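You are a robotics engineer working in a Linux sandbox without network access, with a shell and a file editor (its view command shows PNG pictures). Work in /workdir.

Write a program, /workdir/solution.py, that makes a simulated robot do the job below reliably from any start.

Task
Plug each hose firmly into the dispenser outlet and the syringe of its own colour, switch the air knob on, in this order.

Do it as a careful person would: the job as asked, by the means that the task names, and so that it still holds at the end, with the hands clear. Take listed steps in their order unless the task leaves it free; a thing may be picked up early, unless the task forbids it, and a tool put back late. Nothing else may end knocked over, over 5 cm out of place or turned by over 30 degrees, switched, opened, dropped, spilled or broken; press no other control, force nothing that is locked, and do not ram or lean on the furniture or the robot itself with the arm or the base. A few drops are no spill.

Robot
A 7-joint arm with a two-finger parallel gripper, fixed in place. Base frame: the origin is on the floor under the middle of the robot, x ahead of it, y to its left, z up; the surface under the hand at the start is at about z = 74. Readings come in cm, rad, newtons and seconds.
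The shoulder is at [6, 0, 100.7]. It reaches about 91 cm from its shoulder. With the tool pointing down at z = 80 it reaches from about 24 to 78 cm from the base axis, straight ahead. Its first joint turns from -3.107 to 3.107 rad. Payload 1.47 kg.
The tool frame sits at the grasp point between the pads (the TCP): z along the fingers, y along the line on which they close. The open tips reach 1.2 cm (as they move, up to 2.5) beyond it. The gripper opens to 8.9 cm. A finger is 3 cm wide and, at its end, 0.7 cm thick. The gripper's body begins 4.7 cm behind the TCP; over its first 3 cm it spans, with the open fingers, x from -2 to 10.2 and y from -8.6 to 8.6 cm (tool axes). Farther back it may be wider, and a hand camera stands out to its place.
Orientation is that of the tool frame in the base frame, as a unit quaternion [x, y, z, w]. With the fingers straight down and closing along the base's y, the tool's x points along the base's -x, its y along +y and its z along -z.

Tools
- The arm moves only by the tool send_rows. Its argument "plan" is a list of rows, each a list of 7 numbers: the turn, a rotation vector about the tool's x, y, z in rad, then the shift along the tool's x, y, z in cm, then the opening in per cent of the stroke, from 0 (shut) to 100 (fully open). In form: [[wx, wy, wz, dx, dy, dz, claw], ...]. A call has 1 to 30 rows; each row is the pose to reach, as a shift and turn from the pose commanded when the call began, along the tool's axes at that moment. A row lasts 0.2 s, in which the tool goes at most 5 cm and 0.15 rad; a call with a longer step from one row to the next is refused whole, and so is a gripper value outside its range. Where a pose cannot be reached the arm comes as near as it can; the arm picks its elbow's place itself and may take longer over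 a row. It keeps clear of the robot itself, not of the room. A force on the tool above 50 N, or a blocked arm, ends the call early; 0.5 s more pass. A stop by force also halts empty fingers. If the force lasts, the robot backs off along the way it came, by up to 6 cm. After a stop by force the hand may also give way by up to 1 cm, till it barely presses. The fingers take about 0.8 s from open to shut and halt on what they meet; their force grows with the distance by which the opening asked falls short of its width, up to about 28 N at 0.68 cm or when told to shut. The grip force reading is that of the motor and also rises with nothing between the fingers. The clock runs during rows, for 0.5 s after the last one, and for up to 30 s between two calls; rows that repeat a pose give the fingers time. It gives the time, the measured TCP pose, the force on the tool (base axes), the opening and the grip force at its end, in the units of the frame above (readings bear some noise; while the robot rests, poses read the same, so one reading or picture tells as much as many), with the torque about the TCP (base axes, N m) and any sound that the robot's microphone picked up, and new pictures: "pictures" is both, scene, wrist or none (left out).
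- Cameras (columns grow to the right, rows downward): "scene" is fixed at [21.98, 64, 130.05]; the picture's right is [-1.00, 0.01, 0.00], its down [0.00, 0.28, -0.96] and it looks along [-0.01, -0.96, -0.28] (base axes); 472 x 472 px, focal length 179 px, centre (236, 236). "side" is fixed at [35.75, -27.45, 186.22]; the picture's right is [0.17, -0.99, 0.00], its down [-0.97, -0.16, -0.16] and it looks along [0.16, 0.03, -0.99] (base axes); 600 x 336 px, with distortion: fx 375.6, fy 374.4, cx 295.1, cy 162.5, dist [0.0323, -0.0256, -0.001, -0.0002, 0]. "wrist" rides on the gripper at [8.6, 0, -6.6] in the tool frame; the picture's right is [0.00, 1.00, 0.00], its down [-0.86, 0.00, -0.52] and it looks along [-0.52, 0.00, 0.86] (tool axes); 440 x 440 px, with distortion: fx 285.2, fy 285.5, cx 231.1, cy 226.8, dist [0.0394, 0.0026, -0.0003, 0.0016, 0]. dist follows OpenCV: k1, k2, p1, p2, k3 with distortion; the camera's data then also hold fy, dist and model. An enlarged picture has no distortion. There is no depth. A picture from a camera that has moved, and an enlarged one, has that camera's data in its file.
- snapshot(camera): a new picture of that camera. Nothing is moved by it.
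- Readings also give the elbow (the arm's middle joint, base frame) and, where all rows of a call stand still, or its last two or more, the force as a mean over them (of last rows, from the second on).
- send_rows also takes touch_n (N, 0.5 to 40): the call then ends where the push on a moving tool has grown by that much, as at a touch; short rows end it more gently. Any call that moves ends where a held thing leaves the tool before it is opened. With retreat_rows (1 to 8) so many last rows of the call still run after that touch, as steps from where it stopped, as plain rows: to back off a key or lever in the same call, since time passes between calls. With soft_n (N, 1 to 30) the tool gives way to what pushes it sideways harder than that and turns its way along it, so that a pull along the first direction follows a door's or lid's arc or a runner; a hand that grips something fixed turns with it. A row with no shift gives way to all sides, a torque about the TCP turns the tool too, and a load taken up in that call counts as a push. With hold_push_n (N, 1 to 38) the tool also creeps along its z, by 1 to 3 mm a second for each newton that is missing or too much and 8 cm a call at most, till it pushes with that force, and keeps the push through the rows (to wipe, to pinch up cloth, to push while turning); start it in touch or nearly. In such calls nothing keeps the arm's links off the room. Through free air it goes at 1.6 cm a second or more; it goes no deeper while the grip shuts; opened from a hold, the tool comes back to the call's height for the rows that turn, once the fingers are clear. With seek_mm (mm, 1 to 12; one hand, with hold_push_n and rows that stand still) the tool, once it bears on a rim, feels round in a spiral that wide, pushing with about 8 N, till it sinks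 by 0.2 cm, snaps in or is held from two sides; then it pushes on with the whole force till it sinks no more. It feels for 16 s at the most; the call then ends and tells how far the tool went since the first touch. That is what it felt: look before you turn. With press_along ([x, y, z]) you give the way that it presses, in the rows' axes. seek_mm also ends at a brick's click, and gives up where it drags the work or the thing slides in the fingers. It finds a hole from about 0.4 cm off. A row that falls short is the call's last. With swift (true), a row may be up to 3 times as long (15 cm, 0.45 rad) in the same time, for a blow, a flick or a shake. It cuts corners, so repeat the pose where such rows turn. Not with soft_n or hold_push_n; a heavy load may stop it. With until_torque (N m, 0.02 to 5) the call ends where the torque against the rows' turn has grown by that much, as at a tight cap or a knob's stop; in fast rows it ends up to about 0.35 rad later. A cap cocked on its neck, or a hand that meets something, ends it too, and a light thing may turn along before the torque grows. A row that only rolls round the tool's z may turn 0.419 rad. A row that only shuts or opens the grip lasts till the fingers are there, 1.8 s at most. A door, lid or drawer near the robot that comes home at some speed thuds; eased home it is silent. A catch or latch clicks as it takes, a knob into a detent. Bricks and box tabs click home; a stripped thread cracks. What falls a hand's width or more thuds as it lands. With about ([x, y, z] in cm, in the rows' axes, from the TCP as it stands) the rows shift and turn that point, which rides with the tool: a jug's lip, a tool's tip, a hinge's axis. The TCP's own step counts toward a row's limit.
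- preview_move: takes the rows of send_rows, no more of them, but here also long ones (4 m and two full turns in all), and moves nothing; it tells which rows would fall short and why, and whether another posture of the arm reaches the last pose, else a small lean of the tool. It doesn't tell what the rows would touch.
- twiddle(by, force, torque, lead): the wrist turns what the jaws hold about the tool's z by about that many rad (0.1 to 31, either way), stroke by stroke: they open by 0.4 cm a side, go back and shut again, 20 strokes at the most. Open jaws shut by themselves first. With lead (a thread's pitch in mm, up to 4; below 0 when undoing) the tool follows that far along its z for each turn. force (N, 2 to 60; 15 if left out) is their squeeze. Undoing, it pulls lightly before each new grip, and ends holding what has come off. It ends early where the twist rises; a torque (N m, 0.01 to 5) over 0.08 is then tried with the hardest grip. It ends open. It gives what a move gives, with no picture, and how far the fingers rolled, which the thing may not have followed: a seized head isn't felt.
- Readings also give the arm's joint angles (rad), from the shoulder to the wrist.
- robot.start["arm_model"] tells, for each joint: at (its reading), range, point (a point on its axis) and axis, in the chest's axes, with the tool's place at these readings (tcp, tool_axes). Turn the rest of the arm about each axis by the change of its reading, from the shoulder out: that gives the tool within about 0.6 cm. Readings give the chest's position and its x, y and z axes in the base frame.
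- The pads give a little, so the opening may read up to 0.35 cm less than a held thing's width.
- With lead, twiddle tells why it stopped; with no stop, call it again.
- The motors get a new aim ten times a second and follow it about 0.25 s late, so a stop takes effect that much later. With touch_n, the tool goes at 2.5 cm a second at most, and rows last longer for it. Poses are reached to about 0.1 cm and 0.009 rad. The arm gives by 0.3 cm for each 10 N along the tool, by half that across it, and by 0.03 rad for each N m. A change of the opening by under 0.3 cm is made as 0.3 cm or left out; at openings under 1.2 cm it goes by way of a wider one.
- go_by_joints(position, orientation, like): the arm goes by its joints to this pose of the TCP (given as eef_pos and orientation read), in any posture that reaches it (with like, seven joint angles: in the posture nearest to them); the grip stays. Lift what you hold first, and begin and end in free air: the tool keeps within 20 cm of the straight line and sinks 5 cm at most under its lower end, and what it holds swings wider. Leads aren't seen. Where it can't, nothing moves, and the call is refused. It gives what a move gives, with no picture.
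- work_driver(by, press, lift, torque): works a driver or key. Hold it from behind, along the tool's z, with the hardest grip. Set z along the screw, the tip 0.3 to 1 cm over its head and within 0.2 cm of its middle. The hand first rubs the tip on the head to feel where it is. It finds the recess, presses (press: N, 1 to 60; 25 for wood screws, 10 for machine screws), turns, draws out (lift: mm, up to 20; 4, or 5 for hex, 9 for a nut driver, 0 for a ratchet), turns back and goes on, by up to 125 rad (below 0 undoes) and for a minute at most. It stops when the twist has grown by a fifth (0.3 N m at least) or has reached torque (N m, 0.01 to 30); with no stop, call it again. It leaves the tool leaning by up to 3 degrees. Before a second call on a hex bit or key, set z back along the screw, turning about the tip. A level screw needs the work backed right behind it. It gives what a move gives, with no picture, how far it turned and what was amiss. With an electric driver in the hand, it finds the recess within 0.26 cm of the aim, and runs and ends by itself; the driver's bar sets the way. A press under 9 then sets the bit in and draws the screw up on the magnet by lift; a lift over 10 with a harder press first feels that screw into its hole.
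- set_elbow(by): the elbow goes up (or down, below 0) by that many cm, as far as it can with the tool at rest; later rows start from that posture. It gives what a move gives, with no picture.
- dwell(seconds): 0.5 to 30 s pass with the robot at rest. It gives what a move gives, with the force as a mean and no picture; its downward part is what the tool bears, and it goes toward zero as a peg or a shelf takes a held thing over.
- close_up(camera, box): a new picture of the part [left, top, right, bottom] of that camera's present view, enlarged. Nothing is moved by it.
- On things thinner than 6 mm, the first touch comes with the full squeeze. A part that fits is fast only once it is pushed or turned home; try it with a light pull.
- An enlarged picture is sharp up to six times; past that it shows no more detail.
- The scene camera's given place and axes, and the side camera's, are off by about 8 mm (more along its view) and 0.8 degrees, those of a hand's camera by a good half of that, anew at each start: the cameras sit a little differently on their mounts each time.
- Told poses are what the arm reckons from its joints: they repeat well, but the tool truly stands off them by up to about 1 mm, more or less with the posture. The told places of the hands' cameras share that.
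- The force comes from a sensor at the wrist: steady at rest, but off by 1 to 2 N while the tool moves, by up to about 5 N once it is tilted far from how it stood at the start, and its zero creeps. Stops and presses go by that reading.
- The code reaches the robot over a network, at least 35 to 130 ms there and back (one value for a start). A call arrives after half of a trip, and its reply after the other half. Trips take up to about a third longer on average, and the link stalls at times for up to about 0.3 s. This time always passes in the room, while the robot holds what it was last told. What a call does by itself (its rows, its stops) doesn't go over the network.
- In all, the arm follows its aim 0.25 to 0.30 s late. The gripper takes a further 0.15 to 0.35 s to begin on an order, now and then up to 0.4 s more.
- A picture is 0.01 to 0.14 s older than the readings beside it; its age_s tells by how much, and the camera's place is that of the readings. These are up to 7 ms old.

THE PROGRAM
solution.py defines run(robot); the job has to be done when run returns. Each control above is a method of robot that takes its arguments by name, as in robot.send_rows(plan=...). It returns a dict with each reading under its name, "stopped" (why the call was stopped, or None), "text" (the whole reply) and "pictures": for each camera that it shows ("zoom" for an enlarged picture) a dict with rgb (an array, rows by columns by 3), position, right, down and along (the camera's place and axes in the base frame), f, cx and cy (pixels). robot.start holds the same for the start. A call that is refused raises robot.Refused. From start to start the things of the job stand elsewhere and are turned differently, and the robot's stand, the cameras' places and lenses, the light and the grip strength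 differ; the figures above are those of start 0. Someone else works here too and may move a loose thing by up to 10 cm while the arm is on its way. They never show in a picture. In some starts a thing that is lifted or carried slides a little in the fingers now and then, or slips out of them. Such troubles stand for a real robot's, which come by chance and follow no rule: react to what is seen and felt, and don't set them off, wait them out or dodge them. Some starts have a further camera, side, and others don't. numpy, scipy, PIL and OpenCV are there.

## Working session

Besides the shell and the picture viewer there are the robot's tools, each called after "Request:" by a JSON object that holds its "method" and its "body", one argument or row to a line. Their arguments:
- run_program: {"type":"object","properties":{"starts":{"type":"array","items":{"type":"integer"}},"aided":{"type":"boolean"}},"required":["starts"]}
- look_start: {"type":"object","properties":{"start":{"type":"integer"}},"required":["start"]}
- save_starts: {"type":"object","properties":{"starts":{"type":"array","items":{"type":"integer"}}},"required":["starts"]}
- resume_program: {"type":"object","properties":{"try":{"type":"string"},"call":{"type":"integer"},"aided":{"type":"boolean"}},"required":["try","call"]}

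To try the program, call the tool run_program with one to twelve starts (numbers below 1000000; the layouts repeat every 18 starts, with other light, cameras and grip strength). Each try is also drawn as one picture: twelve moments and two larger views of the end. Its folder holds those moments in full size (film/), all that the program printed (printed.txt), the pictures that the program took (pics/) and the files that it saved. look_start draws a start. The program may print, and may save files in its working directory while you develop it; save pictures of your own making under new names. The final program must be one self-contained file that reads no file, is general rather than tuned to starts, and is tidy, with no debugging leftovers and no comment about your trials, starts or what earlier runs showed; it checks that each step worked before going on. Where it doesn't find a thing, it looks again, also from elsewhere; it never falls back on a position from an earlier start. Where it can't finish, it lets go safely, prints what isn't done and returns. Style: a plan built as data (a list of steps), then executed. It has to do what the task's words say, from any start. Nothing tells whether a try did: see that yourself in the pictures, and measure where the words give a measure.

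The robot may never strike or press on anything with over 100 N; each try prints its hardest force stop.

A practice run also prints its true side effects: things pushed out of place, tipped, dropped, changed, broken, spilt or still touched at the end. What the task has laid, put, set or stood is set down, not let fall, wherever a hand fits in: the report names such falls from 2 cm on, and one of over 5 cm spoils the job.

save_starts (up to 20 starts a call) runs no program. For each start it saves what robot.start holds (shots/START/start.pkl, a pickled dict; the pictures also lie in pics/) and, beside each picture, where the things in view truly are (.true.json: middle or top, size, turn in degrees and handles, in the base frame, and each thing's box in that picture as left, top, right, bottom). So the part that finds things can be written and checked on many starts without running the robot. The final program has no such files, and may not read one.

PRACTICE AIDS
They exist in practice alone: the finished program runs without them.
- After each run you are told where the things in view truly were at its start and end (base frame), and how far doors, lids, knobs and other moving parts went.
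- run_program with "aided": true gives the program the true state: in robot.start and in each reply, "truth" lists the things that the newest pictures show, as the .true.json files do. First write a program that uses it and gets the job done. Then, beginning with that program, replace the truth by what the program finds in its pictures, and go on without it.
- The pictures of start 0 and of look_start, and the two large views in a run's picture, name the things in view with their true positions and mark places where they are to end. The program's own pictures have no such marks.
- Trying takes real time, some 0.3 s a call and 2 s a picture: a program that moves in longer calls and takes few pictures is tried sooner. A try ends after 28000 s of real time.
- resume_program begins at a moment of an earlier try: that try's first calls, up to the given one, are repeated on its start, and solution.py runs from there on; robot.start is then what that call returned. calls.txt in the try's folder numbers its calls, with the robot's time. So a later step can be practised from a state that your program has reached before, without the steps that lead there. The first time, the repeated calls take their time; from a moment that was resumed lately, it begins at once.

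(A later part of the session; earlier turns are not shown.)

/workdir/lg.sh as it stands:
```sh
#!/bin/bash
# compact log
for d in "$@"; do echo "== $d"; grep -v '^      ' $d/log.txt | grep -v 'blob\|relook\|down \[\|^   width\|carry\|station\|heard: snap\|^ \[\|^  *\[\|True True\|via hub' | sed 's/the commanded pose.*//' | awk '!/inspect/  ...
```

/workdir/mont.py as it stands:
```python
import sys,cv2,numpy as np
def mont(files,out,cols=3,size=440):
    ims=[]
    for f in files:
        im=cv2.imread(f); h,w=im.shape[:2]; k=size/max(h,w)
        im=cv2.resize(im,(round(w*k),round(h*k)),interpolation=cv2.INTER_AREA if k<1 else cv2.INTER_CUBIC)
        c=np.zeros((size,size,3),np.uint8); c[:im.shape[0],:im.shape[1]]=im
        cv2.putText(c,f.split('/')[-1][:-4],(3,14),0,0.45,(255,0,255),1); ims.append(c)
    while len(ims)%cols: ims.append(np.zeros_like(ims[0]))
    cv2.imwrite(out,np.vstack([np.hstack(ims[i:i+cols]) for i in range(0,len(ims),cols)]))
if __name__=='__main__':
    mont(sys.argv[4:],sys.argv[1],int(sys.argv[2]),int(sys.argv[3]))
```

```bash
cd /workdir && ./lg.sh runs/023_start18 runs/023_start19 runs/023_start20 runs/023_start21 runs/023_start23 | grep -v ' free ' ; grep 'gap' runs/023_start18/log.txt runs/023_start21/log.txt | cut -c1-120
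```

```text
== runs/023_start18
holes 0.16858401100215412 [ 69.57 -11.03  84.46] 
121.1 insert green outlet (0, 0) home
172.4 insert yellow outlet (0, 0) home
   ! 206.0 stopped in row 3: the held thing left the tool; 
206.0 MISHAP the push was stopped: stopped in row 3: the held thing left the tool; 
   shift [-7.47  3.03 74.74] -7 52 1.732 0.1 [-3.85  2.07  0.  ] 6
274.9 insert red outlet (0, 0) stiff
293.2 behind red outlet home
   shift [ -9.29 -47.54  74.74] -82 25 1.732 0.1 [-2.39 -1.5   0.  ] 6
384.8 insert green syringe (0, 0) home
   shift [-16.24 -27.5   74.72] -56 0 1.732 0.1 [-2.95 -5.91  0.  ] 6
485.1 insert red syringe (0, 0) home
551.6 insert yellow syringe (0, 0) stiff
   ferrule 0.31
557.7 behind yellow syringe rim
   left 0.2534538793092505
== runs/023_start19
holes 44.6378474408364 [39.42 51.95 84.54] 
   shift [ -2.09 -42.97  74.75] -85 0 1.732 0.1 [-9.51  1.5   0.  ] 6
165.8 insert green outlet (0, 0) home
   ! 207.0 stopped in row 3: the held thing left the tool; 
207.0 MISHAP the push was stopped: stopped in row 3: the held thing left the tool; 
   shift [-10.11  -3.12  74.22] 5 40 0.45 0.1 [-5.99 -1.5   0.  ] 6
281.6 insert yellow outlet (0, 0) home
   shift [-10.87 -12.71  74.23] -106 0 0.45 0.1 [-9.73 -3.89  0.  ] 6
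   shift [-19.14 -13.01  74.22] -134 0 0.45 0.1 [-1.46 -3.31  0.  ] 6
   shift [-16.68 -11.86  74.23] -146 12 0.45 0.1 [-3.92 -3.66  0.  ] 6
   shift [-14.48  -4.6   74.75] 40 25 1.732 0.1 [-3.23  6.08  0.  ] 6
   shift [-21.03  -0.33  74.77] 108 12 1.732 0.1 [0.89 3.03 0.  ] 6
   inspect [ 0.06  0.13 -0.  ] [-0.01 -0.04 -0.11] 0.939 1.51 tip [0.06 0.12 0.  ]
   inspect [ 0.1  -0.04 -0.16] [27.96 23.6   2.48] 0.919 1.51 tip [-0.08  0.27 -1.  ]
   inspect [ 0.01  0.02 -0.29] [20.81 22.87  0.28] 0.928 1.51 tip [-0.16  0.19 -1.14]
   inspect [-0.13  0.16 -0.49] [-13.2   21.54  -0.3 ] 0.926 1.51 tip [-0.29  0.05 -1.31]
484.4 insert red outlet (0, 0) home
   crossings red [-10.7  -38.39  74.73] []
   crossings yellow [-19.02 -33.04  74.74] []
538.9 insert green syringe (0, 0) home
   shift [-10.69 -38.4   74.73] -65 52 1.732 0.1 [-2.41  1.5   0.  ] 6
640.0 insert red syringe (0, 0) home
705.7 insert yellow syringe (0, 0) home
   left -0.11156314462948051
== runs/023_start20
holes 44.95291931938208 [46.44 44.87 84.54] 
   shift [-11.05  -7.51  74.22] -121 0 0.45 0.1 [-9.55 -3.9   0.  ] 6
150.6 insert green outlet (0, 0) home
   shift [-27.63  11.49  74.73] 91 0 1.732 0.51 [7.03 0.   0.  ] 6
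   mishap Mishap('the fingers came down on something')
   shift [-27.63  11.48  74.72] 92 0 1.732 0.51 [7.03 1.5  0.  ] 6
   mishap Mishap('the fingers came down on something')
   shift [-27.65  12.17  74.72] 92 -15 1.732 0.51 [6.88 1.51 0.  ] 6
   mishap Mishap('the fingers came down on something')
   shift [-27.69  12.87  74.73] 76 -15 1.732 0.1 [6.94 0.05 0.  ] 6
280.7 insert yellow outlet (0, 0) stiff
   ferrule 0.8
304.4 behind yellow outlet home
354.2 insert red outlet (0, 0) stiff
374.9 behind red outlet home
   crossings red [-14.91 -32.4   74.74] [array([-15.52, -29.48,  74.45])]
   shift [-14.91 -32.4   74.74] -69 12 1.732 0.1 [-10.36   0.46   0.  ] 6
460.9 insert green syringe (0, 0) home
   crossings yellow [-23.62 -36.23  74.69] []
523.9 insert red syringe (0, 0) home
587.5 insert yellow syringe (0, 0) stiff
610.5 behind yellow syringe home
   left -0.2515149032666561
== runs/023_start21
holes 0.09600820640865669 [ 69.59 -11.16  84.52] 
   inspect [ 0.11  0.04 -0.  ] [ 0.02 -0.03  0.02] 0.917 1.48 tip [ 0.11  0.04 -0.  ]
   inspect [ 0.16 -0.08 -0.06] [28.52 23.93  2.59] 0.91 1.48 tip [-0.03  0.24 -0.91]
   inspect [-0.05 -0.05 -0.45] [19.63 22.12 -0.61] 0.933 1.48 tip [-0.21  0.07 -1.28]
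   inspect [ 0.02  0.09 -0.33] [-23.51  22.58   0.42] 0.929 1.48 tip [-0.15 -0.08 -1.18]
125.7 insert green outlet (0, 0) stiff
   ferrule 0.84
148.8 behind green outlet stiff
   ferrule 0.84
204.8 behind green outlet home
   inspect [ 0.08  0.04 -0.  ] [ 0.   -0.04  0.02] 0.909 1.68 tip [0.08 0.04 0.  ]
225.8 MISHAP the plug does not sit as it should
   inspect [ 0.07  0.05 -0.  ] [ 0.   -0.04  0.02] 0.909 1.68 tip [0.07 0.05 0.  ]
248.8 MISHAP the plug does not sit as it should
   shift [-29.48   1.21  74.74] 80 0 1.732 0.1 [4.3 0.  0. ] 6
326.7 insert yellow outlet (0, 0) home
375.4 insert red outlet (0, 0) stiff
399.8 behind red outlet home
   crossings red [-14.18 -38.26  74.75] []
   crossings yellow [-23.24 -42.62  74.78] [array([-23.77, -28.16,  74.45])]
   shift [-23.24 -42.62  74.78] -84 40 1.732 0.1 [-1.97  3.    0.  ] 6
   crossings red [-14.16 -38.26  74.75] []
484.4 insert green syringe (0, 0) home
   inspect [-0.04  0.03 -0.  ] [ 0.   -0.15  0.01] 0.913 1.68 tip [-0.04  0.03  0.01]
519.4 MISHAP the plug does not sit as it should
   inspect [-0.02  0.03 -0.  ] [ 0.   -0.17 -0.  ] 0.93 1.68 tip [-0.02  0.03  0.01]
583.4 insert red syringe (0, 0) home
   inspect [-0.06  0.04 -0.  ] [ 0.   -0.12  0.02] 0.929 1.68 tip [-0.06  0.04  0.  ]
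653.3 insert yellow syringe (0, 0) home
   left 0.06581518530518399
== runs/023_start23
holes 44.531419593406945 [53.54 37.76 84.58] 
126.6 insert green outlet (0, 0) stiff
146.1 behind green outlet home
199.8 insert yellow outlet (0, 0) home
   inspect [ 0.18  0.1  -0.  ] [-0.   -0.03 -0.07] 0.932 1.49 tip [ 0.18  0.09 -0.  ]
   inspect [ 0.22 -0.04 -0.09] [28.04 21.96  2.19] 0.924 1.49 tip [ 0.06  0.25 -0.88]
   inspect [ 0.14 -0.   -0.25] [21.22 21.1  -0.19] 0.938 1.49 tip [-0.01  0.14 -1.04]
   inspect [ 0.02  0.13 -0.43] [-19.26  19.98   0.45] 0.941 1.49 tip [-0.11  0.01 -1.19]
250.0 insert red outlet (0, 0) stiff
   ferrule 0.89
   ! 270.5 stopped in row 4: the arm was blocked; 
270.5 MISHAP the push was stopped: stopped in row 4: the arm was blocked; 
304.9 behind red outlet home
362.9 insert green syringe (0, 0) home
   crossings yellow [-16.68 -44.16  74.77] []
   shift [-17.33 -29.8   74.75] -74 12 1.732 0.1 [-6.13 -3.6   0.  ] 6
   crossings yellow [-16.78 -43.52  74.77] []
468.1 insert red syringe (0, 0) home
535.9 insert yellow syringe (0, 0) stiff
560.8 behind yellow syringe home
   left -0.11709254162833088
runs/023_start18/log.txt:   gap yellow syringe [-0.02  0.05  0.05] 0.99
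runs/023_start18/log.txt:   gap red syringe [0.14 0.04 0.05] 0.99
runs/023_start18/log.txt:   gap yellow syringe [-0.03  0.07  0.04] 0.99
runs/023_start18/log.txt:   gap green syringe [0.14 0.02 0.05] 0.99
runs/023_start18/log.txt:   gap red outlet [ 0.09 -0.05 -0.  ] 1.0
runs/023_start18/log.txt:   gap yellow outlet [ 0.1  -0.04 -0.  ] 0.99
runs/023_start18/log.txt:   gap green outlet [ 0.07  0.04 -0.  ] 0.99
runs/023_start21/log.txt:   gap green outlet [-0.37 -0.07 -0.  ] 0.97
runs/023_start21/log.txt:   gap green outlet [-0.37  0.01 -0.01] 0.98
runs/023_start21/log.txt:   gap green outlet [-0.36 -0.05  0.  ] 0.98
runs/023_start21/log.txt:   gap red syringe [ 0.15  0.05 -0.  ] 1.0
runs/023_start21/log.txt:   gap yellow syringe [0.12 0.06 0.01] 0.99
runs/023_start21/log.txt:   gap green syringe [ 0.13  0.05 -0.  ] 0.99
runs/023_start21/log.txt:   gap red outlet [0.07 0.02 0.  ] 0.98
runs/023_start21/log.txt:   gap yellow outlet [ 0.11 -0.   -0.01] 1.0
runs/023_start21/log.txt:   gap green outlet [ 0.06 -0.    0.01] 1.0
```

```bash
cd /workdir && awk '/^485.1 insert red/{f=1} f' runs/023_start18/log.txt | grep -v blob | cut -c1-150 | head -50; echo; awk '/^172.4 insert/{f=1} f' runs/023_start18/log.txt | grep -v blob | cut -c1-150 | head -24; echo; awk '/^165.8 insert/{f=1} f' runs/023_start19/log.txt | grep -v blob | cut -c1-150 | head -24
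```

```text
485.1 insert red syringe (0, 0) home
   via hub
506.7 free yellow syringe [-26.05 -30.93  74.72] -72 True [(np.True_, True), (np.True_, True), (np.True_, True)]
   relook [-0.01 -0.07 -0.13] 0.997419291494383 [] [ 43.59 -42.11  74.59] -160.08945417856825
   down [0.17 0.   0.05] [-0.7 -0.6 -0.1]
   width 1.68
   inspect [-0.07 -0.03 -0.  ] [-0.    0.07  0.01] 0.972 1.68 tip [-0.07 -0.03 -0.  ]
   carry 1 [array([-26.45, -29.5 ,  79.5 ]), array([-19.61, -31.89,  84.08]), array([-12.78, -34.28,  94.66]), array([ -6.78, -34.28,  94.66])]
   inspect [-0.01  0.09 -0.  ] [0.   0.05 0.04] 0.973 1.71 tip [-0.01  0.09 -0.  ]
      touch [-0.84  0.48  2.91] [-0.01  0.06 -0.12]
      5 [-0.16 -0.07  4.56] [-0.03  0.04 -0.18] 1.68
      10 [ 1.06 -0.42  8.74] [-0.04  0.03 -0.3 ] 1.68
      14 [ 0.18 -0.25 12.6 ] [-0.02  0.04 -0.42] 1.68
      18 [-0.18 -0.09 17.57] [-0.03  0.03 -0.46] 1.68
      22 [ 0.49 -0.02 21.66] [-0.02  0.02 -0.54] 1.68
      25 [ 0.23 -0.83 24.03] [-0.02  0.02 -0.57] 1.68
      28 [ 0.74 -0.69 27.19] [-0.08  0.02 -0.64] 1.68
      31 [ 0.54 -1.23 25.2 ] [-0.23 -0.05 -1.23] 1.68
      4 [-1.09  1.01  4.91] [-0.23 -0.05 -1.24] 1.68
      0 [-1.05  1.62  0.21] [-0.23 -0.05 -1.24] 1.68
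551.6 insert yellow syringe (0, 0) stiff
   ferrule 0.31
557.7 behind yellow syringe rim
   gap yellow syringe [-0.02  0.05  0.05] 0.99
   gap red syringe [0.14 0.04 0.05] 0.99
   gap yellow syringe [-0.03  0.07  0.04] 0.99
   gap green syringe [0.14 0.02 0.05] 0.99
   gap red outlet [ 0.09 -0.05 -0.  ] 1.0
   gap yellow outlet [ 0.1  -0.04 -0.  ] 0.99
   gap green outlet [ 0.07  0.04 -0.  ] 0.99
   knob width 3.16 [ 0.4  -0.64  0.87] 90.27786659085774
   turned [-0.01, 0.08, 0.54] [-0.5 -0.8  0.8] None
   left 0.2534538793092505

172.4 insert yellow outlet (0, 0) home
180.8 free red outlet [-19.66  21.41  74.72] 95 True [(np.True_, True)]
   relook [ 0.04 -0.11 -0.06] 0.9981368896099078 [] [49.89 10.2  74.66] 4.15695400464962
   down [0.03 0.   0.03] [0.  0.2 0.2]
   width 1.68
   inspect [ 0.03  0.02 -0.  ] [-0.   -0.03 -0.03] 0.99 1.68 tip [0.03 0.02 0.  ]
   carry 0 [array([-19.51,  20.21,  79.5 ]), array([-16.52,   3.39,  83.62]), array([-10.52,   3.39,  80.62])]
   inspect [-0.01  0.03 -0.  ] [ 0.   -0.05 -0.01] 0.979 1.68 tip [-0.01  0.03  0.  ]
   ! 206.0 stopped in row 3: the held thing left the tool; the commanded pose is now the measured one []
206.0 MISHAP the push was stopped: stopped in row 3: the held thing left the tool; the commanded pose is now the measured one
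213.8 free red outlet [-6.77  2.94 74.74] -7 True [(np.True_, False)]
   shift [-7.47  3.03 74.74] -7 52 1.732 0.1 [-3.85  2.07  0.  ] 6
   down [-0.08 -0.09 -0.02] [-0.1 -0.4  0.3]
   width 1.68
241.3 free red outlet [-9.79  7.73 74.73] 16 True [(np.True_, True)]
   relook [-0.07 -0.06 -0.03] 0.971973984192452 [] [59.68 -3.39 74.7 ] -73.84595500491895
   down [-0.06 -0.    0.  ] [-0.1 -0.2  0.6]
   width 1.71
   inspect [-0.01  0.01 -0.  ] [-0.   -0.04 -0.02] 0.985 1.71 tip [-0.01  0.01  0.  ]
   carry 0 [array([-10.97,   7.38,  79.5 ]), array([-16.55,   3.39,  83.59]), array([-10.55,   3.39,  80.59])]
   inspect [-0.01  0.02 -0.  ] [ 0.   -0.05 -0.03] 0.977 1.68 tip [-0.01  0.02  0.  ]
      touch [-2.97  1.27  1.11] [ 0.12 -0.01  0.02]
      5 [-4.66  0.21  0.49] [ 0.16 -0.    0.02] 1.68
      10 [-7.15 -0.02 -1.89] [ 0.21 -0.02  0.03] 1.68

165.8 insert green outlet (0, 0) home
174.6 free yellow outlet [-16.76  16.46  74.71] 88 True [(np.True_, True)]
   relook [ 0.05 -0.15 -0.02] 0.9819071126187524 [] [15.98 51.73 74.69] 43.11963819670132
   down [-0.08 -0.03  0.05] [0.7 0.1 0.2]
   width 1.68
   inspect [-0.    0.06 -0.  ] [ 0.   -0.04 -0.04] 0.985 1.68 tip [-0.    0.06  0.  ]
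   carry 0 [array([-16.93,  15.27,  79.5 ]), array([-16.46,  -2.43,  83.66]), array([-10.46,  -2.43,  80.66])]
   inspect [-0.02  0.07 -0.  ] [ 0.   -0.05 -0.03] 0.979 1.68 tip [-0.02  0.07  0.  ]
      touch [-2.51  0.2   0.65] [ 0.09  0.01 -0.04]
      5 [-3.52  0.54 -1.59] [ 0.18  0.01 -0.02] 1.01
      10 [-10.56  -0.49   1.22] [ 0.19  0.01 -0.01] 1.01
      14 [-13.09   0.52   1.1 ] [0.21 0.03 0.19] 0.87
   ! 207.0 stopped in row 3: the held thing left the tool; the commanded pose is now the measured one []
207.0 MISHAP the push was stopped: stopped in row 3: the held thing left the tool; the commanded pose is now the measured one
215.0 free yellow outlet [-6.   -3.03 74.82] -7 True [(np.False_, False)]
   shift [-10.11  -3.12  74.22] 5 40 0.45 0.1 [-5.99 -1.5   0.  ] 6
   ! 225.1 stopped in row 8: the force on the tool changed by as much as was asked; the commanded pose now lies on the row's line, as far along as the
   down [-0.06 -0.05 -0.04] [0.9 0.2 0.4]
   width 0.67
242.9 free yellow outlet [-11.67  -4.8   74.73] -14 True [(np.True_, True)]
   relook [-0.05 -0.05 -0.06] 0.9708864753734505 [] [34.43 40.28 74.67] -61.87214201926399
   down [-0.   -0.03  0.06] [ 0.6 -0.1 -0.1]
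   width 1.71
   inspect [-0.    0.09 -0.  ] [ 0.   -0.04 -0.01] 0.984 1.71 tip [-0.    0.09  0.  ]
```

```bash
cd /workdir && cat pat.py; ls runs/023_start18 runs/023_start18/pics | head -80
```

```text
import sys,glob,json,subprocess,re
# pat.py run cols size t1 t2 ... : pictures taken nearest to these times
d=sys.argv[1]; calls=[l.split() for l in open(d+'/calls.txt') if re.match(r'\d+ ',l)]
ts=[float(c[1]) for c in calls if c[3]=='close_up']; fs=sorted(glob.glob(d+'/pics/*zoom.png'))
ts=ts[-len(fs):]
sel=[fs[min(range(len(ts)),key=lambda i:abs(ts[i]-float(t)))] for t in sys.argv[4:]]
print(sel); subprocess.run(['python','mont.py','m.png',sys.argv[2],sys.argv[3],*sel])
runs/023_start18:
cal.pkl
calls.txt
canopy_0402.png
canopy_0437.png
canopy_0502.png
film
film.png
gap_0563.pkl
gap_0566.pkl
gap_0569.pkl
gap_0572.pkl
gap_0578.pkl
gap_0584.pkl
gap_0589.pkl
hand_0090.pkl
hand_0097.pkl
hand_0141.pkl
hand_0147.pkl
hand_0192.pkl
hand_0199.pkl
hand_0251.pkl
hand_0255.pkl
hand_0351.pkl
hand_0360.pkl
hand_0455.pkl
hand_0463.pkl
hand_0520.pkl
hand_0529.pkl
log.txt
pics
printed.txt
solution.py

runs/023_start18/pics:
000_scene.json
000_scene.png
000_side.json
000_side.png
000_wrist.json
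000_wrist.png
003_zoom.json
003_zoom.png
006_zoom.json
006_zoom.png
009_zoom.json
009_zoom.png
014_zoom.json
014_zoom.png
017_zoom.json
017_zoom.png
023_zoom.json
023_zoom.png
028_zoom.json
028_zoom.png
033_zoom.json
033_zoom.png
036_zoom.json
036_zoom.png
039_zoom.json
039_zoom.png
041_zoom.json
041_zoom.png
045_zoom.json
045_zoom.png
050_zoom.json
050_zoom.png
052_zoom.json
052_zoom.png
056_zoom.json
056_zoom.png
059_zoom.json
059_zoom.png
063_zoom.json
063_zoom.png
064_zoom.json
064_zoom.png
065_zoom.json
065_zoom.png
067_zoom.json
```

```bash
cd /workdir && python pat.py runs/023_start18 3 400 529 563 566 569 572 199
```

```text
['runs/023_start18/pics/377_zoom.png', 'runs/023_start18/pics/404_zoom.png', 'runs/023_start18/pics/406_zoom.png', 'runs/023_start18/pics/408_zoom.png', 'runs/023_start18/pics/410_zoom.png', 'runs/023_start18/pics/161_zoom.png']
```

View /workdir/m.png

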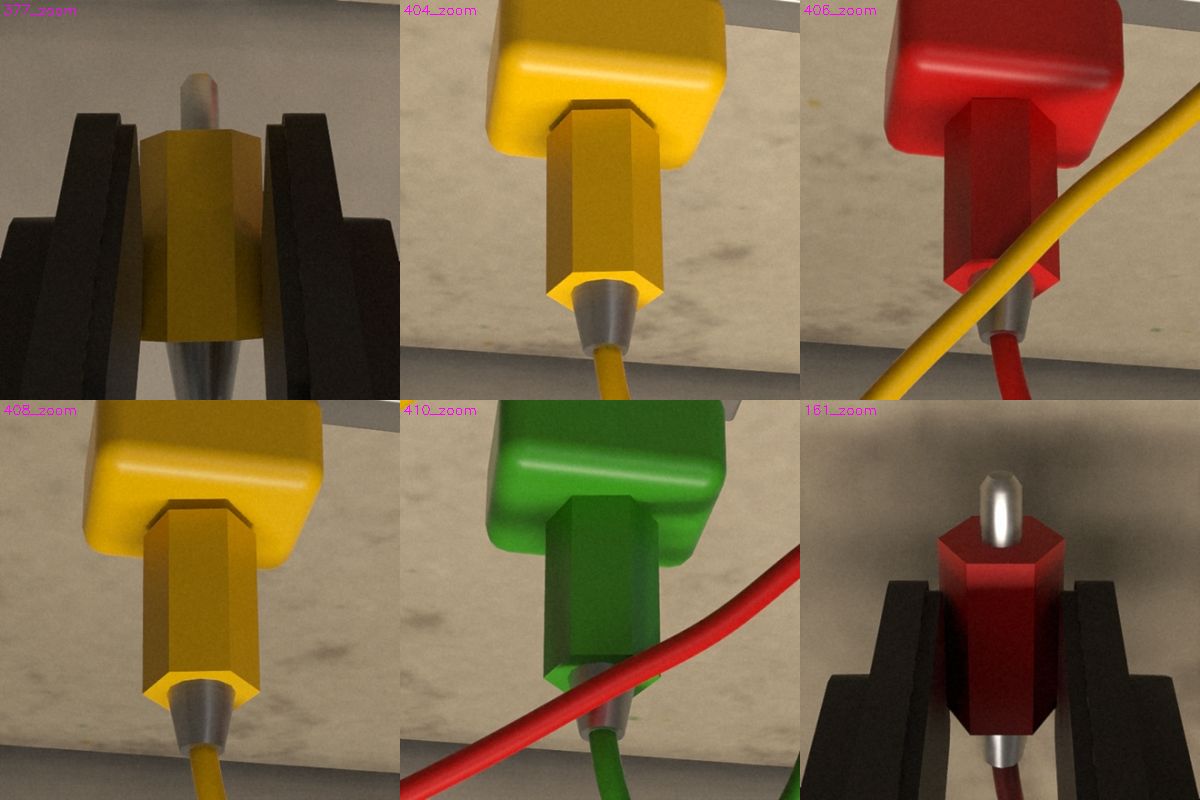

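```bash
cd /workdir && python - <<'E'
import glob,re
for f in sorted(glob.glob('runs/0[12]*/log.txt')):
    rows=[]
    for l in open(f):
        m=re.match(r'\s+gap (\w+) (\w+) \[\s*(\S+)\s+(\S+)\s+(\S+?)\s*\] (\S+)',l)
        if m and float(m[6])>0.7: rows.append(f'{m[2][0]}{m[1][0]}{float(m[3]):+.2f}')
    if rows: print(f[5:-8],' '.join(rows))
E
```

```text
016_start1 sr+0.07 sy+0.09 sg+0.32 or+0.05 oy+0.14 og+0.17
016_start3 sr+0.13 sy+0.12 sg+0.37 or+0.12 oy+0.16 og+0.15
017_start15 sr+0.19 sy+0.14 sg+0.18 or+0.10 oy+0.12 og+0.09
017_start17 sr+0.20 sy+0.07 sg+0.16 or+0.13 oy+0.17 og+0.20
017_start6 og-0.95 sr+0.16 sy+0.08 or+0.12 oy+0.14 og+0.16 sr+0.13 sy+0.09 sg+0.18 or+0.12 oy+0.15 og+0.19
017_start7 sy+0.51 sg+0.40 oy+0.21 og+0.17
018_start6 sr+0.15 sy+0.09 sg+0.11 or+0.12 oy+0.09 og+0.11
018_start7 sy+0.22 sg+0.23 oy+0.19 og+0.16
020_start2 sy+0.19 or+0.13 oy+0.13 og+0.02
020_start7 sy+0.21 sg+0.20 or+0.15 oy+0.15 og+0.15 sr+0.19 sy+0.20 sg+0.17 or+0.18 oy+0.15 og+0.15
021_start2 sy+0.19 sg+0.14 or+0.13 oy+0.11 og+0.13 sr+0.18 sy+0.17 sg+0.14 or+0.13 oy+0.10 og+0.12
022_start22 sr+0.12 sy+0.14 sg+0.08 or+0.10 oy+0.11 og+0.13
022_start27 sr+0.18 sy+0.19 sg+0.14 or+0.13 oy+0.14 og+0.17
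022_start29 sr+0.12 sy+0.18 sg+0.14 or+0.05 oy+0.08 og+0.09
022_start31 sr+0.21 sg+0.13 or+0.14 oy+0.15 og-0.09
023_start18 sy-0.02 sr+0.14 sy-0.03 sg+0.14 or+0.09 oy+0.10 og+0.07
023_start19 sr+0.17 sy+0.13 sg+0.20 or+0.05 oy+0.09 og+0.13
023_start20 sr+0.16 sy+0.13 sg+0.21 or+0.12 oy+0.11 og+0.13
023_start21 og-0.37 og-0.37 og-0.36 sr+0.15 sy+0.12 sg+0.13 or+0.07 oy+0.11 og+0.06
023_start23 sr+0.18 sy+0.17 sg+0.23 or-0.04 oy+0.11 og+0.13
023_start49 sr+0.17 sg+0.14 or+0.08 oy+0.12 og+0.15
```

```bash
cd /workdir && grep -h 'ferrule' runs/0[12]*/log.txt | sort | uniq -c; grep -h -A14 'ferrule 0.8[0-9]' runs/023_start21/log.txt runs/023_start23/log.txt | cut -c1-130 | head -70
```

```text
      2    ferrule 0.0
      1    ferrule 0.31
      1    ferrule 0.35
      1    ferrule 0.51
      1    ferrule 0.6
      1    ferrule 0.63
      1    ferrule 0.64
      1    ferrule 0.67
      2    ferrule 0.68
      1    ferrule 0.7
      1    ferrule 0.71
      6    ferrule 0.72
      2    ferrule 0.73
      3    ferrule 0.75
      5    ferrule 0.76
      1    ferrule 0.79
      1    ferrule 0.8
      1    ferrule 0.81
      1    ferrule 0.82
      2    ferrule 0.84
      1    ferrule 0.89
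   ferrule 0.84
      touch [-3.36  0.88  1.13] [-0.   -0.01  0.  ]
      8 [-8.46 -0.3   0.51] [ 0.  0. -0.] 0.84
      15 [-14.44   0.09  -0.65] [ 0.   -0.01 -0.  ] 0.84
      22 [-19.77  -0.1   -1.07] [ 0.02 -0.01  0.03] 0.84
      27 [-26.34  -0.25  -0.05] [0.09 0.01 0.06] 0.84
      31 [-29.52  -0.12  -0.86] [0.13 0.01 0.11] 0.88
      35 [-34.85  -0.66  -0.26] [0.14 0.02 0.12] 0.88
      38 [-35.1   -0.37  -0.31] [0.15 0.02 0.12] 0.88
      41 [-37.88   0.05   2.51] [0.22 0.02 0.16] 0.88
      44 [-35.14  -2.39  -0.45] [0.23 0.04 0.17] 0.88
      4 [-22.02   4.69   1.08] [ 0.22 -0.02  0.17] 0.88
      0 [-1.56  0.41  0.8 ] [ 0.21 -0.02  0.13] 0.88
148.8 behind green outlet stiff
   gap green outlet [-0.37 -0.07 -0.  ] 0.97
--
   ferrule 0.84
      touch [-2.77 -0.02  0.79] [ 0.    0.   -0.01]
      8 [-9.76  0.7   0.81] [-0.   -0.01 -0.03] 0.84
      15 [-14.64  -0.18  -0.48] [ 0.   -0.01 -0.04] 0.84
      22 [-20.46  -0.28  -0.81] [ 0.01 -0.01 -0.03] 0.84
      27 [-25.43   0.24  -0.77] [ 0.02 -0.02 -0.01] 0.84
      31 [-29.01  -1.15  -0.84] [ 0.07 -0.01  0.02] 0.84
      35 [-35.23   0.28   0.56] [0.15 0.01 0.02] 0.84
      38 [-32.75  -0.81  -2.35] [0.33 0.09 0.05] 0.88
   ! 198.0 None ['heard: snap']
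      41 [-36.46  -0.69  -1.15] [0.46 0.08 0.04] 0.88
      38 [-36.14  -0.88  -1.32] [0.5  0.1  0.01] 0.88
      4 [-8.32  1.61  1.79] [ 0.54  0.1  -0.09] 0.88
      0 [-0.49  1.51  0.18] [ 0.54  0.07 -0.11] 0.88
      -4 [ 4.09  0.26 -0.17] [ 0.53  0.07 -0.13] 0.88
--
   ferrule 0.89
      touch [-3.15 -0.39  1.31] [-0.    0.02 -0.01]
      8 [-6.33  0.59 -0.89] [-0.    0.   -0.01] 0.89
      15 [-15.87  -0.21   0.4 ] [ 0.03 -0.01 -0.  ] 0.89
      22 [-20.19  -0.11  -1.21] [ 0.05 -0.    0.03] 0.89
      27 [-25.9    0.13  -0.08] [ 0.09 -0.01  0.05] 0.89
      31 [-29.49  -0.11  -0.76] [ 0.1  -0.01  0.07] 0.89
      35 [-33.02  -0.09  -0.67] [ 0.15 -0.01  0.12] 0.89
      38 [-33.89   0.05   0.11] [ 0.16 -0.02  0.13] 0.89
      41 [-35.34  -0.6    1.58] [ 0.17 -0.03  0.13] 0.89
   ! 270.5 stopped in row 4: the arm was blocked; the commanded pose is now the measured one []
270.5 MISHAP the push was stopped: stopped in row 4: the arm was blocked; the commanded pose is now the measured one
   ferrule 0.79
      touch [-4.6  -0.14  1.83] [-0.01  0.01 -0.04]
      8 [-6.26 -0.34 -1.22] [-0.04  0.03 -0.02] 0.79
```

```bash
cd /workdir && cat > snaps.py <<'E'
import glob,re,sys
for f in sorted(sum([glob.glob(a+'/log.txt') for a in sys.argv[1:]],[])):
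    out=[];seq=[];snap=None;peak=0
    for l in open(f):
        m=re.match(r'\s{6}(-?\d+) \[\s*(\S+)\s+(\S+)\s+(\S+?)\s*\] \[\s*(\S+)\s+(\S+)\s+(\S+?)\s*\] (\S+)',l)
        if 'touch [' in l: seq=[];snap=None
        if 'snap' in l: snap=len(seq)
        if m: seq.append([float(x) for x in m.groups()])
        m=re.match(r'[\d.]+ (insert|behind) (\w+) (\w+) .*?(\w+)$',l)
        if m:
            k=1 if m[3]=='outlet' else 3
            pk=max([abs(s[k]) for s in (seq[:snap+1] if snap is not None else seq)],default=0)
            out.append(f"{'' if m[1]=='insert' else 'B'}{m[3][0]}{m[2][0]}:{m[4][0]}{pk:.0f}")
            seq=[]
    print(f[5:-8],' '.join(out))
E
python snaps.py runs/01[6-9]* runs/02*
```

```text
016_start1 og:h20 oy:h18 or:h19 sg:h21 sr:s26 Bsr:h22 sy:h21
016_start3 og:h26 oy:h26 or:h24 sg:s26 Bsg:h19 sr:h22 sy:h22
017_start15 og:h20 oy:h15 or:h15 sg:s26 Bsg:h35 sr:h24 sy:h23
017_start17 og:h27 oy:h26 or:h23 sg:s29 Bsg:h19 sr:h16 sy:h17
017_start6 og:s25 Bog:r0 Bog:r0 og:h19 oy:h16 or:h22 sr:h21 sy:s27 Bsy:h30 sg:h24
017_start7 og:h29 oy:h26 sg:s26 Bsg:h18 sy:h21
018_start6 og:h20 oy:h20 or:h23 sg:s29 Bsg:h14 sr:h21 sy:s31 Bsy:h27
018_start7 og:h20 oy:h23 sg:s25 Bsg:h22 sy:h21
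020_start2 og:h22 oy:s24 Boy:h19 or:h21 sg:s30 Bsg:h19 sr:r15 sr:r29 sy:s28 Bsy:h26
020_start7 og:h19 oy:h26 or:h15 sg:s25 Bsg:h27 sy:h21 sr:h21
021_start2 sg:s27 Bsg:h35 sy:s28 Bsy:h26 sr:s29 Bsr:h26
022_start22 og:h19 oy:h20 or:h29 sg:h18 sr:h19 sy:h25
022_start27 og:h27 oy:h23 or:h19 sg:h24 sr:s25 Bsr:h27 sy:h17
022_start29 og:h22 oy:h26 or:h23 sg:h24 sr:s26 Bsr:h26 sy:h17
022_start31 og:s15 Bog:h13 oy:h22 or:h26 sg:s25 Bsg:h26 sr:h21
023_start18 og:h23 oy:h23 or:s22 Bor:h19 sg:h25 sr:h17 sy:s27 Bsy:r0
023_start19 og:h29 oy:h20 or:h22 sg:h21 sr:h20 sy:h21
023_start20 og:h20 oy:s28 Boy:h33 or:s30 Bor:h26 sg:h21 sr:h17 sy:s27 Bsy:h26
023_start21 og:s17 Bog:s38 Bog:h36 oy:h19 or:s28 Bor:h33 sg:h21 sr:h17 sy:h24
023_start23 og:s29 Bog:h20 oy:h27 or:s16 Bor:h34 sg:h17 sr:h20 sy:s27 Bsy:h26
023_start49 og:h15 oy:h22 or:h20 sg:s25 Bsg:h26 sr:h18
```

```bash
cd /workdir && awk '/^82|free green outlet/{f=1} f' runs/023_start21/log.txt | grep -v blob | cut -c1-150 | head -28; echo;  awk '/^326.7 insert/{f=1} f' runs/023_start21/log.txt | grep -v blob | cut -c1-150 | head -38
```

```text
84.0 free green outlet [-15.18  16.16  74.77] 81 True [(np.True_, True)]
   relook [ 0.07 -0.16 -0.03] 0.9887622244759109 [] [54.45  4.81 74.74] -9.767795033802159
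   down [-0.05 -0.01  0.06] [-0.1  0.4 -0.3]
   width 1.68
   inspect [ 0.07  0.04 -0.  ] [ 0.01 -0.04  0.03] 0.984 1.68 tip [0.07 0.04 0.  ]
   carry 0 [array([-15.35,  14.94,  79.5 ]), array([-16.57,  -8.2 ,  83.75]), array([-10.57,  -8.2 ,  80.75])]
   inspect [ 0.11  0.04 -0.  ] [ 0.02 -0.03  0.02] 0.917 1.48 tip [ 0.11  0.04 -0.  ]
   inspect [-0.07  0.07 -0.43] [27.47 -3.87 -0.58] 0.99 1.48 tip [-0.08  0.01 -0.29]
   inspect [-0.06  0.05 -0.39] [27.47 -7.08  1.17] 0.991 1.48 tip [-0.07  0.03 -0.11]
   inspect [ 0.16 -0.08 -0.06] [28.52 23.93  2.59] 0.91 1.48 tip [-0.03  0.24 -0.91]
   inspect [-0.11  0.04 -0.52] [26.02 -3.33  0.03] 0.993 1.48 tip [-0.12  0.01 -0.4 ]
   inspect [-0.09  0.02 -0.47] [25.94 -6.8   1.91] 0.994 1.48 tip [-0.11  0.04 -0.2 ]
   inspect [-0.05 -0.05 -0.45] [19.63 22.12 -0.61] 0.933 1.48 tip [-0.21  0.07 -1.28]
   inspect [-0.09 -0.02 -0.47] [-33.39  -5.99   0.65] 0.994 1.48 tip [-0.1   0.07 -0.25]
   inspect [-0.06  0.02 -0.42] [-32.44  -9.43  -1.69] 0.993 1.48 tip [-0.09  0.06 -0.05]
   inspect [ 0.02  0.09 -0.33] [-23.51  22.58   0.42] 0.929 1.48 tip [-0.15 -0.08 -1.18]
      touch [-4.42  1.69  2.  ] [0.05 0.05 0.05]
      5 [-4.3   0.15 -0.76] [0.08 0.07 0.04] 1.48
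      10 [-7.79 -0.56 -0.85] [0.14 0.07 0.04] 1.48
      14 [-11.6   -0.65  -1.3 ] [0.21 0.06 0.06] 1.48
      18 [-16.71   0.21  -1.13] [0.26 0.05 0.06] 1.48
      4 [-6.64  0.53  2.11] [0.27 0.05 0.06] 1.48
      0 [ 0.65 -1.6  -0.45] [0.27 0.05 0.07] 1.48
125.7 insert green outlet (0, 0) stiff
   ferrule 0.84
      touch [-3.36  0.88  1.13] [-0.   -0.01  0.  ]
      8 [-8.46 -0.3   0.51] [ 0.  0. -0.] 0.84
      15 [-14.44   0.09  -0.65] [ 0.   -0.01 -0.  ] 0.84

326.7 insert yellow outlet (0, 0) home
335.4 free red outlet [-11.92   5.45  74.73] 88 True [(np.True_, True)]
   relook [ 0.07 -0.02  0.  ] 0.9926105013805142 [] [57.72 -5.75 74.74] -3.108171061682313
   down [ 0.03 -0.03  0.01] [ 0.3  0.6 -0.2]
   width 1.72
   inspect [ 0.07  0.04 -0.  ] [ 0.01 -0.03  0.04] 0.987 1.72 tip [0.07 0.04 0.  ]
   carry 0 [array([-11.88,   4.33,  79.5 ]), array([-16.58,   3.4 ,  83.66]), array([-10.58,   3.4 ,  80.66])]
   inspect [-0.01  0.05 -0.  ] [ 0.01 -0.04  0.05] 0.976 1.72 tip [-0.01  0.05  0.  ]
      touch [-2.59  1.9   1.18] [0.1  0.02 0.03]
      5 [-3.77 -0.16 -0.83] [0.13 0.05 0.01] 1.72
      10 [-7.13 -0.19 -0.94] [0.25 0.02 0.03] 1.72
      14 [-11.25   0.02  -1.25] [0.32 0.02 0.03] 1.72
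      18 [-14.72  -0.53  -2.14] [0.42 0.02 0.02] 1.72
      22 [-20.59  -0.15  -0.94] [0.47 0.04 0.04] 1.72
      25 [-23.58   0.1   -0.94] [0.51 0.04 0.04] 1.68
      28 [-25.85   0.33  -0.95] [0.57 0.05 0.04] 1.68
      31 [-27.97   0.16  -0.35] [0.78 0.04 0.11] 1.68
      4 [-7.93  0.34  1.72] [0.78 0.05 0.1 ] 1.68
      0 [ 0.39 -2.18  0.9 ] [0.78 0.05 0.1 ] 1.68
375.4 insert red outlet (0, 0) stiff
   ferrule 0.76
      touch [-5.15  0.81  1.94] [-0.    0.   -0.01]
      8 [-7.57 -0.01 -0.1 ] [-0.01 -0.01 -0.02] 0.76
      15 [-14.65  -0.18   0.02] [-0.01  0.01 -0.02] 0.76
      22 [-21.45   0.32  -0.49] [-0.    0.    0.01] 0.76
      27 [-27.14   0.41   0.6 ] [0.03 0.01 0.06] 0.76
      31 [-29.63  -0.08  -0.76] [0.06 0.06 0.13] 0.76
      35 [-31.5   -0.48  -0.46] [0.23 0.1  0.26] 0.76
   ! 392.7 None ['heard: snap']
      38 [-32.89   0.21  -0.49] [0.35 0.09 0.19] 0.8
      35 [-32.03  -0.6   -1.34] [0.36 0.11 0.21] 0.8
      4 [-11.88   0.74   1.17] [0.37 0.09 0.13] 0.8
      0 [-1.05 -0.12  1.09] [0.35 0.07 0.11] 0.8
      -4 [ 6.29  0.25 -0.21] [0.35 0.07 0.11] 0.8
      0 [-0.78 -0.43 -0.51] [0.34 0.07 0.08] 0.8
399.8 behind red outlet home
408.8 free green syringe [-23.05 -33.16  74.78] -88 True [(np.False_, True), (np.False_, True), (np.False_, True)]
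   crossings red [-14.18 -38.26  74.75] []
```

```bash
cd /workdir && ls runs/023_start49/canopy* | head -8; python pat.py runs/023_start49 3 480 544 548 552 557 807 935; grep -n '^1[23][0-9] ' runs/023_start21/calls.txt | cut -c1-100 | head -3; awk '$2>120 && $2<131' runs/023_start21/calls.txt | cut -c1-90
```

```text
runs/023_start49/canopy_0488.png
runs/023_start49/canopy_0553.png
runs/023_start49/canopy_0595.png
runs/023_start49/canopy_0635.png
runs/023_start49/canopy_0678.png
runs/023_start49/canopy_0723.png
runs/023_start49/canopy_0764.png
runs/023_start49/canopy_0803.png
['runs/023_start49/pics/271_zoom.png', 'runs/023_start49/pics/271_zoom.png', 'runs/023_start49/pics/272_zoom.png', 'runs/023_start49/pics/288_zoom.png', 'runs/023_start49/pics/433_zoom.png', 'runs/023_start49/pics/497_zoom.png']
120:120 190.5 s send_rows
121:121 191.8 s send_rows
122:122 193.0 s send_rows
74 120.5 s send_rows
75 121.8 s send_rows
76 123.0 s send_rows
77 124.4 s send_rows
78 125.7 s send_rows
79 126.9 s send_rows
80 128.8 s send_rows
81 130.0 s send_rows
```

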